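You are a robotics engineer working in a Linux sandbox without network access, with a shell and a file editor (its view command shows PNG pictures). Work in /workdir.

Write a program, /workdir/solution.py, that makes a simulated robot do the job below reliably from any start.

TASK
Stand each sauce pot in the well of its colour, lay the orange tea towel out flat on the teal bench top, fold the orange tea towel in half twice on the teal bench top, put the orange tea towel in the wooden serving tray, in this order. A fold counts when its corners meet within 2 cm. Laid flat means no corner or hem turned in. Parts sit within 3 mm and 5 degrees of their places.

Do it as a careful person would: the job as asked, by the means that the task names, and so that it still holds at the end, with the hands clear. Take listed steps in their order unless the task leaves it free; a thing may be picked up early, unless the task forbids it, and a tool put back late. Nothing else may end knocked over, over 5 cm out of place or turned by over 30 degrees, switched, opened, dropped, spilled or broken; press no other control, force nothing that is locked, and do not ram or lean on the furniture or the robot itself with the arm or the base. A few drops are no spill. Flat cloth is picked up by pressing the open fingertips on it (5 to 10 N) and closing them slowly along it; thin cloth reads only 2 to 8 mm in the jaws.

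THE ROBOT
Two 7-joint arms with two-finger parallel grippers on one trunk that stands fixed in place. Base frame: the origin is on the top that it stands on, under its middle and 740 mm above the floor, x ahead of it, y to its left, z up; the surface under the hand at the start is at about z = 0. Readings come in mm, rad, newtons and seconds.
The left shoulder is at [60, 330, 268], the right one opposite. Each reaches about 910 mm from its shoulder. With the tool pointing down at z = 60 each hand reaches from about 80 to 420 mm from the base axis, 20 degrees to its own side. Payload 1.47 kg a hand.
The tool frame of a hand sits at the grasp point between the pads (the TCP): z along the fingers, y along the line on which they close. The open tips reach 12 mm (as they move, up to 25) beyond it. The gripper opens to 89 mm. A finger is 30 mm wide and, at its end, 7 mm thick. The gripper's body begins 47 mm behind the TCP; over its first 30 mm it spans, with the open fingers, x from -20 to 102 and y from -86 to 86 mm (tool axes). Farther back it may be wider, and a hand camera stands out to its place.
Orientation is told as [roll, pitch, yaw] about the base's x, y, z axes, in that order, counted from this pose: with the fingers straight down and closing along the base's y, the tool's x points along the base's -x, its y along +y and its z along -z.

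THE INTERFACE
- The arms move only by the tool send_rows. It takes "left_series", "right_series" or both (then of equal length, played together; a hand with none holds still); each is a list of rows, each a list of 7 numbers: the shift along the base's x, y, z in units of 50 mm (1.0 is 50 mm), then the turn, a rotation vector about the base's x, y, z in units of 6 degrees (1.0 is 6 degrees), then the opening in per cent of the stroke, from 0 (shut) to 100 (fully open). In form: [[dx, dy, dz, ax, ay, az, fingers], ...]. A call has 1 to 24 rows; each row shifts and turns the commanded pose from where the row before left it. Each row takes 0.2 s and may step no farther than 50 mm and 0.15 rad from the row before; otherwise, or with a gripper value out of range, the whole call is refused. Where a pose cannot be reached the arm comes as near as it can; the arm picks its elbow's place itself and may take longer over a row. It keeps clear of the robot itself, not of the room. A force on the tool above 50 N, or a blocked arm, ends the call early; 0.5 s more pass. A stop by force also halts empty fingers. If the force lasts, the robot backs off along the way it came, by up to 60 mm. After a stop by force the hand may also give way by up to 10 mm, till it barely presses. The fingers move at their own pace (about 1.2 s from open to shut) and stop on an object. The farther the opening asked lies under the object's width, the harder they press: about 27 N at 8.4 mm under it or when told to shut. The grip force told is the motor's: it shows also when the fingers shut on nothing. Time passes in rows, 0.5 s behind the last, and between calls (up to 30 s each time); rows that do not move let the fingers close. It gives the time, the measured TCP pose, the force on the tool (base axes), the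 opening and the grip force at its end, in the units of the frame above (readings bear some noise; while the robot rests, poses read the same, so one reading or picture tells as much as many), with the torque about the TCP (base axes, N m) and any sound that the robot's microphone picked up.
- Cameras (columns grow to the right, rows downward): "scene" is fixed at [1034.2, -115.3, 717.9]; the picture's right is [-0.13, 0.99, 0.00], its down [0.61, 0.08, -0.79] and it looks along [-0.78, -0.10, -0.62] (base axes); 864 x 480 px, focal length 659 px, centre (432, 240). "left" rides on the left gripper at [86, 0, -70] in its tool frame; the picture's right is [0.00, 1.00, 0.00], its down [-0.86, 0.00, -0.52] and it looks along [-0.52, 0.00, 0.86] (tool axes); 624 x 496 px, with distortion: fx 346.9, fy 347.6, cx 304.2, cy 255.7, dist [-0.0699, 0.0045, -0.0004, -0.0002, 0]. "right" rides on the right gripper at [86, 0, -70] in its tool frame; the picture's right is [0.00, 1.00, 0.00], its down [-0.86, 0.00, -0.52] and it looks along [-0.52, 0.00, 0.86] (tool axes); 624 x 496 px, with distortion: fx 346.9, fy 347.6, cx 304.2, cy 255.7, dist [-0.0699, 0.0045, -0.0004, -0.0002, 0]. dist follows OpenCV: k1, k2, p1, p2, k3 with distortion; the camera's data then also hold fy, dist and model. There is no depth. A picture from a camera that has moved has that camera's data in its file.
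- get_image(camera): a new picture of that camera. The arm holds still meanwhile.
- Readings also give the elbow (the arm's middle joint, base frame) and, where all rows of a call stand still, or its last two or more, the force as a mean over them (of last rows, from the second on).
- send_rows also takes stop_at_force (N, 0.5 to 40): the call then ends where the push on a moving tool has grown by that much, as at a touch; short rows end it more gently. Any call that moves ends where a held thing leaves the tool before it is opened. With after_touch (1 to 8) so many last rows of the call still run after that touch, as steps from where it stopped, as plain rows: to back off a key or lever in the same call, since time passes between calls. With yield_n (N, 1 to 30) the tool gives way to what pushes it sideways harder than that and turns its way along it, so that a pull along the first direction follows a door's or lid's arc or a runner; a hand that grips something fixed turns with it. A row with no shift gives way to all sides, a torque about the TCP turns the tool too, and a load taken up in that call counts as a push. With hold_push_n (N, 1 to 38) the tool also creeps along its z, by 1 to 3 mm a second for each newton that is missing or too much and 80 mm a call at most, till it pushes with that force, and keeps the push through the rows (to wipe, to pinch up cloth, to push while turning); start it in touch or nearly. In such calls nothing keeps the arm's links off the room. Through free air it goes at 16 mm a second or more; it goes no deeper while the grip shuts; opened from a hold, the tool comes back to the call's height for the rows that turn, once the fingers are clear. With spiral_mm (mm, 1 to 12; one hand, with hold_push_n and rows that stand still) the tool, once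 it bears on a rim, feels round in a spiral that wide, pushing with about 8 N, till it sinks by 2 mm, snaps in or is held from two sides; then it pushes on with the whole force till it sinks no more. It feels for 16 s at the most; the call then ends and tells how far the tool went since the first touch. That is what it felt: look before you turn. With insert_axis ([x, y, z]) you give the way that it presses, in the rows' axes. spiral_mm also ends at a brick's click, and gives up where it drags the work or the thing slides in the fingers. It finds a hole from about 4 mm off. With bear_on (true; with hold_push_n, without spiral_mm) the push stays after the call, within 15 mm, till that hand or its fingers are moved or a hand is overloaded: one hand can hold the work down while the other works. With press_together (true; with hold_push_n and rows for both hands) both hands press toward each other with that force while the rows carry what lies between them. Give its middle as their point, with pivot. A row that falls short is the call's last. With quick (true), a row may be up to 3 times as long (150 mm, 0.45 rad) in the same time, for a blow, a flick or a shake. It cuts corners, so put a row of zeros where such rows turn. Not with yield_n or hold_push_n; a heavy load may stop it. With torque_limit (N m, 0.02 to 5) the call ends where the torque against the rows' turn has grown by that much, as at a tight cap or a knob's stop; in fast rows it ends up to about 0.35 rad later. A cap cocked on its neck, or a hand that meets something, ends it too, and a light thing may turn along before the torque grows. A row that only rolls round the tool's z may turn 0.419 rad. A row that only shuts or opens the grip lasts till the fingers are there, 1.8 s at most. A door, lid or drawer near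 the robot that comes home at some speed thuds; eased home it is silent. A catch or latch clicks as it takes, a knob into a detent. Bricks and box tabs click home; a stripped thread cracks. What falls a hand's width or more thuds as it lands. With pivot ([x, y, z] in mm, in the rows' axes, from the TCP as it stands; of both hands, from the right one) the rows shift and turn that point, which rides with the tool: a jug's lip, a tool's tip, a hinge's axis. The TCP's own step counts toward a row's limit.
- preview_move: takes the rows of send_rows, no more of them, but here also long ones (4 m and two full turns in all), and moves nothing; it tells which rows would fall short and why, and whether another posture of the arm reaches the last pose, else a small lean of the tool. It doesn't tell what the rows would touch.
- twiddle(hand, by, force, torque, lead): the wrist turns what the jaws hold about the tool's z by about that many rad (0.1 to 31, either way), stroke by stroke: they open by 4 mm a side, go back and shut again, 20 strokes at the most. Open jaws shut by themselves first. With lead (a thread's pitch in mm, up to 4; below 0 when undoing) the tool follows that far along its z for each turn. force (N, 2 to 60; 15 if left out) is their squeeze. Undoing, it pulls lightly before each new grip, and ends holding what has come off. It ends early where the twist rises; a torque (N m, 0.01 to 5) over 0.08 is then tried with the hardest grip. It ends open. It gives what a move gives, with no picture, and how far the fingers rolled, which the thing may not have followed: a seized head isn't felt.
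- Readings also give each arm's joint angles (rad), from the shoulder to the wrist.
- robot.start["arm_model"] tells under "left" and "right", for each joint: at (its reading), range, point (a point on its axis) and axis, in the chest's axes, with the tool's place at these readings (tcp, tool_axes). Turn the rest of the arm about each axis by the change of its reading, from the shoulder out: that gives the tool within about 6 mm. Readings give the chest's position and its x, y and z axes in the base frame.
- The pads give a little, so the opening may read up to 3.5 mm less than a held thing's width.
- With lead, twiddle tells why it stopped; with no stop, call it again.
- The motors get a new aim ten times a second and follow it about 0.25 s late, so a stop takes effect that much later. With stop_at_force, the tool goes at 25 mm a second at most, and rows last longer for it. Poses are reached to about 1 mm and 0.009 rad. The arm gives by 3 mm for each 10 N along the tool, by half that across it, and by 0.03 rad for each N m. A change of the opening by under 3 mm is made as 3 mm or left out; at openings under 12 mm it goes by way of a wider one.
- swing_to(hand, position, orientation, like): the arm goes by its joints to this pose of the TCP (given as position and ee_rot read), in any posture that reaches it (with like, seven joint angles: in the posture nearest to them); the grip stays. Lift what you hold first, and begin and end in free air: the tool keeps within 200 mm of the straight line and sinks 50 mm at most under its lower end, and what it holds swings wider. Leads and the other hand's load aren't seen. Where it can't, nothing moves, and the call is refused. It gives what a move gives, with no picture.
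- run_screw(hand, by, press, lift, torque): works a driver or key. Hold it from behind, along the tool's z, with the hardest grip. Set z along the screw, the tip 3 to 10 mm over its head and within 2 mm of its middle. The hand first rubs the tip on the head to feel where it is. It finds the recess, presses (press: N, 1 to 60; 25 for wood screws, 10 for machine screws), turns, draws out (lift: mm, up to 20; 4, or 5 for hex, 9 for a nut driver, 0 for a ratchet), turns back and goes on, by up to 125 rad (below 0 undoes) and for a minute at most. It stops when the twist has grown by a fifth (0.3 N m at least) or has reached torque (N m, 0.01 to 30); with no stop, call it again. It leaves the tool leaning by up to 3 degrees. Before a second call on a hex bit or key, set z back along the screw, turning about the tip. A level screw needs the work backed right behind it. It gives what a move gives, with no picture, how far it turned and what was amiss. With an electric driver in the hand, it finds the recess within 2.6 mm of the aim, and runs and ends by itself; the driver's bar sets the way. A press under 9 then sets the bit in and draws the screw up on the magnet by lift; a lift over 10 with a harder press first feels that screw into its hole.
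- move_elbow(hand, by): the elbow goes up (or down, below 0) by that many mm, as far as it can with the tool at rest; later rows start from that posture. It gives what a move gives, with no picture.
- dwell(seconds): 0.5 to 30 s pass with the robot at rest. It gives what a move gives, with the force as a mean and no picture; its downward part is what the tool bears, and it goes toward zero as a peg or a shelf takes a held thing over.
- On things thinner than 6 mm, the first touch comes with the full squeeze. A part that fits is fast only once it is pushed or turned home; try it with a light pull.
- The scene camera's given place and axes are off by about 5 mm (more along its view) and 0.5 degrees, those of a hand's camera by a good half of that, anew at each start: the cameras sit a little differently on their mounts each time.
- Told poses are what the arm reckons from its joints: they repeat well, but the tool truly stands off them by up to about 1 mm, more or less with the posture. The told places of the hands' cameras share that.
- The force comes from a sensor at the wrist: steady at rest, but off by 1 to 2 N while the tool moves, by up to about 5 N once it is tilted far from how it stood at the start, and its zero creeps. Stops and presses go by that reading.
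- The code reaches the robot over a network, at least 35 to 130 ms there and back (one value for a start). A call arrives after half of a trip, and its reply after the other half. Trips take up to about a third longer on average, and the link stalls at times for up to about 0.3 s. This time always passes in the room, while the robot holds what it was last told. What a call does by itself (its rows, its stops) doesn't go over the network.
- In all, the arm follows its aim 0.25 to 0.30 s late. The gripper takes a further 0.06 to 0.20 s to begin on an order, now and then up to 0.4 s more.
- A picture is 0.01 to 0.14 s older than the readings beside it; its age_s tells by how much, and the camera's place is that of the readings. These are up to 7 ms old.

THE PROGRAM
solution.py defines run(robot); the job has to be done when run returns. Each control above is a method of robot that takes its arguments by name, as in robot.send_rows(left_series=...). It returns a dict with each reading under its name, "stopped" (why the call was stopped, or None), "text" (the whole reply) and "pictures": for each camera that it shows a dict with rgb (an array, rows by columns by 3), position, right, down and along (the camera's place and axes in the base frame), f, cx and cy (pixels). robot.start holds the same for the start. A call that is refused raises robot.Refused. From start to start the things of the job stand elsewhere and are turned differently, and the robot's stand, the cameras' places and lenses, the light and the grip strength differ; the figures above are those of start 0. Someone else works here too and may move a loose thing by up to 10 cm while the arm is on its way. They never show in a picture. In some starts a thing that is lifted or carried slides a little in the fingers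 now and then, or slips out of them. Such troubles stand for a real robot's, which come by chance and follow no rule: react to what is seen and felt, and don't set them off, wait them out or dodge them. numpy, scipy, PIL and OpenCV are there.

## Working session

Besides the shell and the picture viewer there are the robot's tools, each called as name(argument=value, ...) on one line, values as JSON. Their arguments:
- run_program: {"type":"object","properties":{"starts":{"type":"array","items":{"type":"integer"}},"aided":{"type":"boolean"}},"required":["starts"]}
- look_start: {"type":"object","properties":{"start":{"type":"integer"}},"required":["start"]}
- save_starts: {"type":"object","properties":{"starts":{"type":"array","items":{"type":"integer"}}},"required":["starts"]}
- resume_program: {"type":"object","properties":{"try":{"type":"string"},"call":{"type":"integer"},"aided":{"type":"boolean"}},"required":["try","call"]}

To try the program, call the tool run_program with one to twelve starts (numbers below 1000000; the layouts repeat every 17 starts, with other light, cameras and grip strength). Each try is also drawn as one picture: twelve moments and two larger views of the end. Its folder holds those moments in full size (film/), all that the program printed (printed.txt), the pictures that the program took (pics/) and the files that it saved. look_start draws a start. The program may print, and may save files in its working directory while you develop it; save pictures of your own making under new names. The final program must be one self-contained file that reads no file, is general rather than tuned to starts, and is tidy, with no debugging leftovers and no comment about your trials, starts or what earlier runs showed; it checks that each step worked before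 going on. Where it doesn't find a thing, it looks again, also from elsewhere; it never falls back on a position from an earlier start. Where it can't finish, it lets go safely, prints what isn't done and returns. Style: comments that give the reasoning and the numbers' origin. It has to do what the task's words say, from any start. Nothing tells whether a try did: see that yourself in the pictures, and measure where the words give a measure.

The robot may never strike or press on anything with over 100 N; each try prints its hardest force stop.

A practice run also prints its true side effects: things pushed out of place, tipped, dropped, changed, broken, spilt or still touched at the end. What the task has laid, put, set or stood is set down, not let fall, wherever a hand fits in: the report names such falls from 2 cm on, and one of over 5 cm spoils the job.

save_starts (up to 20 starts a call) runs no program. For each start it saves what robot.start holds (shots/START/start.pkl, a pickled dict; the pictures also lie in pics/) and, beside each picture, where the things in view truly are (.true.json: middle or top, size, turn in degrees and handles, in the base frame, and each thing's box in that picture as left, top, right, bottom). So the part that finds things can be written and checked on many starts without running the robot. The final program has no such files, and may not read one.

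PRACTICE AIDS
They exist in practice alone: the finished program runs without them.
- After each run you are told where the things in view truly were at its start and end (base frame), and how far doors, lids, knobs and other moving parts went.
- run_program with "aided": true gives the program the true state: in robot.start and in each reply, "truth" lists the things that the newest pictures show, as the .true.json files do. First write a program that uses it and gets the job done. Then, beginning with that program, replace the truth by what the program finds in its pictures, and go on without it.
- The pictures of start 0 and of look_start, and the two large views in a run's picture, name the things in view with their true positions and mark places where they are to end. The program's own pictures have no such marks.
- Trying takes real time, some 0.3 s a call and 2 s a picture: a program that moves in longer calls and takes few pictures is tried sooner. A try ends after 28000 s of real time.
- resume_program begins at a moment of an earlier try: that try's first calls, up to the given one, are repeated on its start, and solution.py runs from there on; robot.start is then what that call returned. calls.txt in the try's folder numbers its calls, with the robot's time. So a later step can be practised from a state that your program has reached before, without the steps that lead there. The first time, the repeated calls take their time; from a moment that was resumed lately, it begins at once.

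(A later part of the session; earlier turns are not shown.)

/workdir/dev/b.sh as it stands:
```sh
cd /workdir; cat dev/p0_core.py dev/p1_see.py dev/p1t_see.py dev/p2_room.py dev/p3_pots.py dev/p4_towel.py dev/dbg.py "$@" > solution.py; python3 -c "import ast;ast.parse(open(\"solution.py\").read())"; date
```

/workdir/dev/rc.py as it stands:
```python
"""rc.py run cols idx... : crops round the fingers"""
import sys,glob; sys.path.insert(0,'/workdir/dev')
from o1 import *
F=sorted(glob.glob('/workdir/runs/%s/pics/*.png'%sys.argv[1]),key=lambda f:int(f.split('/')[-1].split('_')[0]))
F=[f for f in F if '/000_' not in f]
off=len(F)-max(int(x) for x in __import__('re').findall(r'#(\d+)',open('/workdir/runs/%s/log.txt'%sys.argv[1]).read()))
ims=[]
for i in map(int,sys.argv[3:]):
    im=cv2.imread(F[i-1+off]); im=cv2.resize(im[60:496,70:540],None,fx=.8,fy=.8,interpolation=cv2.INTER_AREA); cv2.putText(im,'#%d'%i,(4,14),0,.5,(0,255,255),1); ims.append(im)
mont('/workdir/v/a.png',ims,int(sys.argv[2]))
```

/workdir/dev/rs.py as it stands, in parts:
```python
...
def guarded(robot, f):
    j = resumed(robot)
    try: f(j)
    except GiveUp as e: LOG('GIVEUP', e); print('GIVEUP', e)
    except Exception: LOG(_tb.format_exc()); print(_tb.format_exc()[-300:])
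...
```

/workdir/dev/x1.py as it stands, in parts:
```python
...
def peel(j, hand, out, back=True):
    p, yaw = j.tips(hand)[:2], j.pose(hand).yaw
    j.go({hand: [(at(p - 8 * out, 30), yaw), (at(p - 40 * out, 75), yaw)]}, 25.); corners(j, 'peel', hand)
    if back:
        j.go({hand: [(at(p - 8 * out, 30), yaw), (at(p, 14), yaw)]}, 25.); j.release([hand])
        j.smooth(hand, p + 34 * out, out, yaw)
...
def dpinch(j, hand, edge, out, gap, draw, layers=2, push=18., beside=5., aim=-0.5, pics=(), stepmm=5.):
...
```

View /workdir/v/a.png

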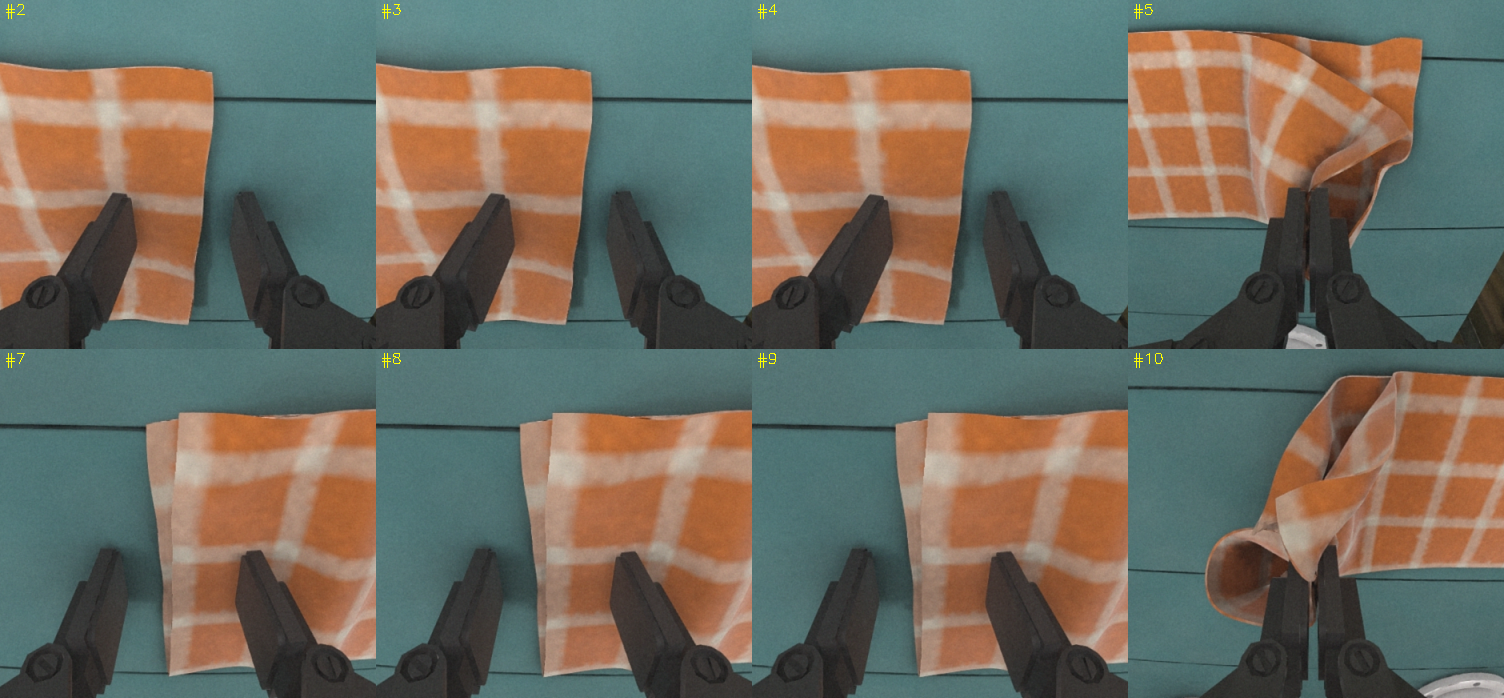

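```bash
cd /workdir; cat > dev/mk1.sh <<'E'
cd /workdir; cat dev/xm.py > dev/x1.py; cat >> dev/x1.py <<F
def exp(j):
    Y = np.array([0, 1.]); hand = 'right'
    dpinch(j, hand, np.array([${2:-354.}, -447.]), -Y, $1); peel(j, hand, -Y, False)
def run(robot): guarded(robot, exp)
F
python3 dev/rs.py dev/x1.py 033_start35:510 >/dev/null
E
sh dev/mk1.sh "48., 0., aim=-0.15"
```

```text
(no output)
```

resume_program(try="033_start35", call=320, aided=true)

```text
start 35: the program ran to its end; ended at 536 s after 16 calls; force stops 0; side effects: orange towel is still touched; picture: runs/041_start35/film.png
truly, at the start (base frame, mm): wooden serving tray middle [299.0, 352.0, 16.0], turned -164.0 degrees; chilli sauce pot middle [142.0, -191.0, 30.0], turned -109.0 degrees; garlic sauce pot middle [49.0, 97.0, 30.0], turned -7.0 degrees; mint sauce pot middle [134.0, 53.0, 30.0], turned 180.0 degrees; mango sauce pot middle [367.0, 42.0, 30.0], turned 150.0 degrees; orange tea towel middle [406.0, -228.0, 25.0], its own corners [[474.0, -292.0, 16.0], [384.0, -271.0, 1.0], [428.0, -193.0, 27.0], [475.0, -288.0, 44.0]], 19% lying open; teal bench top top [200.0, 100.0, 0.0], turned 90.0 degrees; serving tray top [290.0, 381.0, 6.0], turned -164.0 degrees
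truly, at the end (base frame, mm): wooden serving tray middle [299.0, 351.0, 16.0], turned -164.0 degrees; chilli sauce pot middle [403.0, 251.0, 36.0], turned 38.0 degrees; garlic sauce pot middle [358.0, 238.0, 36.0], turned -22.0 degrees; mint sauce pot middle [311.0, 224.0, 36.0], turned -129.0 degrees; mango sauce pot middle [264.0, 211.0, 36.0], turned -161.0 degrees; orange tea towel middle [355.0, -238.0, 15.0], its own corners [[415.0, -47.0, 1.0], [375.0, -415.0, 29.0], [414.0, -375.0, 86.0], [418.0, -57.0, 1.0]], 44% lying open; teal bench top top [200.0, 100.0, 0.0], turned 90.0 degrees; serving tray top [290.0, 381.0, 6.0], turned -164.0 degrees
```

```bash
cd /workdir; sh dev/mk1.sh "51., 0., aim=-0.15"
```

```text
(no output)
```

resume_program(try="033_start35", call=320, aided=true)

```text
start 35: the program ran to its end; ended at 539 s after 17 calls; force stops 0; side effects: orange towel is still touched; picture: runs/042_start35/film.png
truly, at the start (base frame, mm): wooden serving tray middle [299.0, 352.0, 16.0], turned -164.0 degrees; chilli sauce pot middle [142.0, -191.0, 30.0], turned -109.0 degrees; garlic sauce pot middle [49.0, 97.0, 30.0], turned -7.0 degrees; mint sauce pot middle [134.0, 53.0, 30.0], turned 180.0 degrees; mango sauce pot middle [367.0, 42.0, 30.0], turned 150.0 degrees; orange tea towel middle [406.0, -228.0, 25.0], its own corners [[474.0, -292.0, 16.0], [384.0, -271.0, 1.0], [428.0, -193.0, 27.0], [475.0, -288.0, 44.0]], 19% lying open; teal bench top top [200.0, 100.0, 0.0], turned 90.0 degrees; serving tray top [290.0, 381.0, 6.0], turned -164.0 degrees
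truly, at the end (base frame, mm): wooden serving tray middle [299.0, 351.0, 16.0], turned -164.0 degrees; chilli sauce pot middle [403.0, 251.0, 36.0], turned 38.0 degrees; garlic sauce pot middle [358.0, 238.0, 36.0], turned -22.0 degrees; mint sauce pot middle [311.0, 224.0, 36.0], turned -129.0 degrees; mango sauce pot middle [264.0, 211.0, 36.0], turned -161.0 degrees; orange tea towel middle [354.0, -239.0, 16.0], its own corners [[415.0, -50.0, 1.0], [398.0, -403.0, 57.0], [387.0, -407.0, 73.0], [418.0, -60.0, 1.0]], 42% lying open; teal bench top top [200.0, 100.0, 0.0], turned 90.0 degrees; serving tray top [290.0, 381.0, 6.0], turned -164.0 degrees
```

```bash
cd /workdir; sh dev/mk1.sh "54., 0., aim=-0.15"
```

```text
(no output)
```

resume_program(try="033_start35", call=320, aided=true)

```text
start 35: the program ran to its end; ended at 540 s after 17 calls; force stops 0; side effects: orange towel is still touched; picture: runs/043_start35/film.png
truly, at the start (base frame, mm): wooden serving tray middle [299.0, 352.0, 16.0], turned -164.0 degrees; chilli sauce pot middle [142.0, -191.0, 30.0], turned -109.0 degrees; garlic sauce pot middle [49.0, 97.0, 30.0], turned -7.0 degrees; mint sauce pot middle [134.0, 53.0, 30.0], turned 180.0 degrees; mango sauce pot middle [367.0, 42.0, 30.0], turned 150.0 degrees; orange tea towel middle [406.0, -228.0, 25.0], its own corners [[474.0, -292.0, 16.0], [384.0, -271.0, 1.0], [428.0, -193.0, 27.0], [475.0, -288.0, 44.0]], 19% lying open; teal bench top top [200.0, 100.0, 0.0], turned 90.0 degrees; serving tray top [290.0, 381.0, 6.0], turned -164.0 degrees
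truly, at the end (base frame, mm): wooden serving tray middle [299.0, 351.0, 16.0], turned -164.0 degrees; chilli sauce pot middle [403.0, 251.0, 36.0], turned 38.0 degrees; garlic sauce pot middle [358.0, 238.0, 36.0], turned -22.0 degrees; mint sauce pot middle [311.0, 224.0, 36.0], turned -129.0 degrees; mango sauce pot middle [264.0, 211.0, 36.0], turned -161.0 degrees; orange tea towel middle [357.0, -236.0, 19.0], its own corners [[415.0, -47.0, 1.0], [411.0, -371.0, 78.0], [414.0, -368.0, 82.0], [418.0, -57.0, 1.0]], 41% lying open; teal bench top top [200.0, 100.0, 0.0], turned 90.0 degrees; serving tray top [290.0, 381.0, 6.0], turned -164.0 degrees
```

```bash
cd /workdir; sh dev/mk1.sh "49., 0., aim=-0.15, pics=(2,4,5,6,7)" 396.
```

```text
(no output)
```

resume_program(try="033_start35", call=320, aided=true)

```text
start 35: the program ran to its end; ended at 538 s after 21 calls; force stops 0; side effects: orange towel is still touched; picture: runs/044_start35/film.png
truly, at the start (base frame, mm): wooden serving tray middle [299.0, 352.0, 16.0], turned -164.0 degrees; chilli sauce pot middle [142.0, -191.0, 30.0], turned -109.0 degrees; garlic sauce pot middle [49.0, 97.0, 30.0], turned -7.0 degrees; mint sauce pot middle [134.0, 53.0, 30.0], turned 180.0 degrees; mango sauce pot middle [367.0, 42.0, 30.0], turned 150.0 degrees; orange tea towel middle [406.0, -228.0, 25.0], its own corners [[474.0, -292.0, 16.0], [384.0, -271.0, 1.0], [428.0, -193.0, 27.0], [475.0, -288.0, 44.0]], 19% lying open; teal bench top top [200.0, 100.0, 0.0], turned 90.0 degrees; serving tray top [290.0, 381.0, 6.0], turned -164.0 degrees
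truly, at the end (base frame, mm): wooden serving tray middle [299.0, 351.0, 16.0], turned -164.0 degrees; chilli sauce pot middle [403.0, 251.0, 36.0], turned 38.0 degrees; garlic sauce pot middle [358.0, 238.0, 36.0], turned -22.0 degrees; mint sauce pot middle [311.0, 224.0, 36.0], turned -129.0 degrees; mango sauce pot middle [264.0, 211.0, 36.0], turned -161.0 degrees; orange tea towel middle [360.0, -244.0, 13.0], its own corners [[417.0, -53.0, 1.0], [399.0, -376.0, 60.0], [418.0, -363.0, 77.0], [420.0, -63.0, 1.0]], 44% lying open; teal bench top top [200.0, 100.0, 0.0], turned 90.0 degrees; serving tray top [290.0, 381.0, 6.0], turned -164.0 degrees
```

```bash
cd /workdir; for r in 041 042 043 044; do tail -n +2 runs/${r}_start35/log.txt | grep -v OFF | cut -c1-230; done;  for r in 041 042 043; do python3 dev/rc.py ${r}_start35 1 1; cp v/a.png v/$r.png; done; python3 dev/rc.py 044_start35 3 1 2 3 4 5 6; python3 -c "
import cv2,numpy as np
cv2.imwrite('/workdir/v/a.png',np.vstack([np.hstack([cv2.imread('/workdir/v/%s.png'%r) for r in ('041','042','043')]),cv2.imread('/workdir/v/a.png')]))"
```

```text
DP right [354,-447] {48 0 18}
   50/1.50:-0.32(17) 44/1.56:0.07(18) 40/1.48:-0.23(18) 34/1.51:-0.26(16) 28/1.55:-0.37(16) 23/1.62:-0.47(18) 18/1.73:-0.60(18) 14/1.89:-0.19(17)
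  F shut [360,-408,1] [-0.7,-5.3] [-0.9,-5.9,19.5] [0.14,0.15,0.03] 7.3
C peel #1 [[415,-47,1],[374,-414,27],[414,-376,86],[418,-57,1]] 105 (39.7 2.7) 536
DP right [354,-447] {51 0 18}
   53/1.50:-0.08(19) 48/1.47:0.02(18) 43/1.41:-0.19(20) 38/1.43:0.08(20) 32/1.35:-0.17(19) 27/1.35:-0.24(18) 22/1.38:-0.41(18) 16/1.48:-0.56(18) 11/1.62:-0.69(17)
  F shut [360,-405,1] [-0.6,-5.7] [-0.9,-5.9,19.1] [0.15,0.26,0.07] 8.1
C peel #1 [[415,-50,1],[396,-404,57],[387,-407,74],[418,-60,1]] 109 (39.7 3.5) 539
DP right [354,-447] {54 0 18}
   56/1.50:-0.16(19) 52/1.50:-0.18(18) 46/1.52:-0.00(20) 38/1.47:-0.19(16) 35/1.48:0.02(19) 30/1.42:-0.10(16) 24/1.41:-0.13(18) 20/1.40:-0.65(16) 14/1.57:-0.57(18)
  F shut [359,-401,2] [-0.69,-4.58] [-0.2,-5.1,16.6] [0.14,-0.01,-0.02] 10
C peel #1 [[415,-47,1],[411,-371,78],[414,-367,82],[418,-57,1]] 99 (39.7 4.3) 540
DP right [396,-447] {49 0 18}
C g39 #1 [[416,-49,1],[418,-444,1],[422,-444,7],[419,-59,1]] 15 (39.7 40.8) 524
C g29 #2 [[416,-51,1],[416,-433,1],[423,-432,7],[420,-61,1]] 20 (39.7 29.7) 527
C g24 #3 [[417,-51,1],[416,-429,1],[423,-429,7],[420,-61,1]] 20 (39.7 25.9) 529
C g19 #4 [[417,-52,1],[416,-424,1],[423,-424,7],[420,-62,1]] 20 (39.7 20.5) 531
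C g14 #5 [[417,-53,1],[417,-419,1],[423,-418,7],[420,-63,1]] 19 (39.7 15.1) 533
   51/1.50:-0.28(18) 46/1.55:-0.30(18) 41/1.60:-0.02(21) 36/1.55:0.00(18) 30/1.50:0.04(17) 26/1.43:-0.34(19) 20/1.50:-0.27(19) 15/1.54:0.01(18)
  F shut [401,-405,2] [-0.8,-4.41] [-0.4,-4.5,17.7] [0.08,0.04,0.0] 2.7
C peel #6 [[417,-53,1],[399,-376,60],[418,-363,77],[420,-63,1]] 94 (39.7 2.7) 538
```

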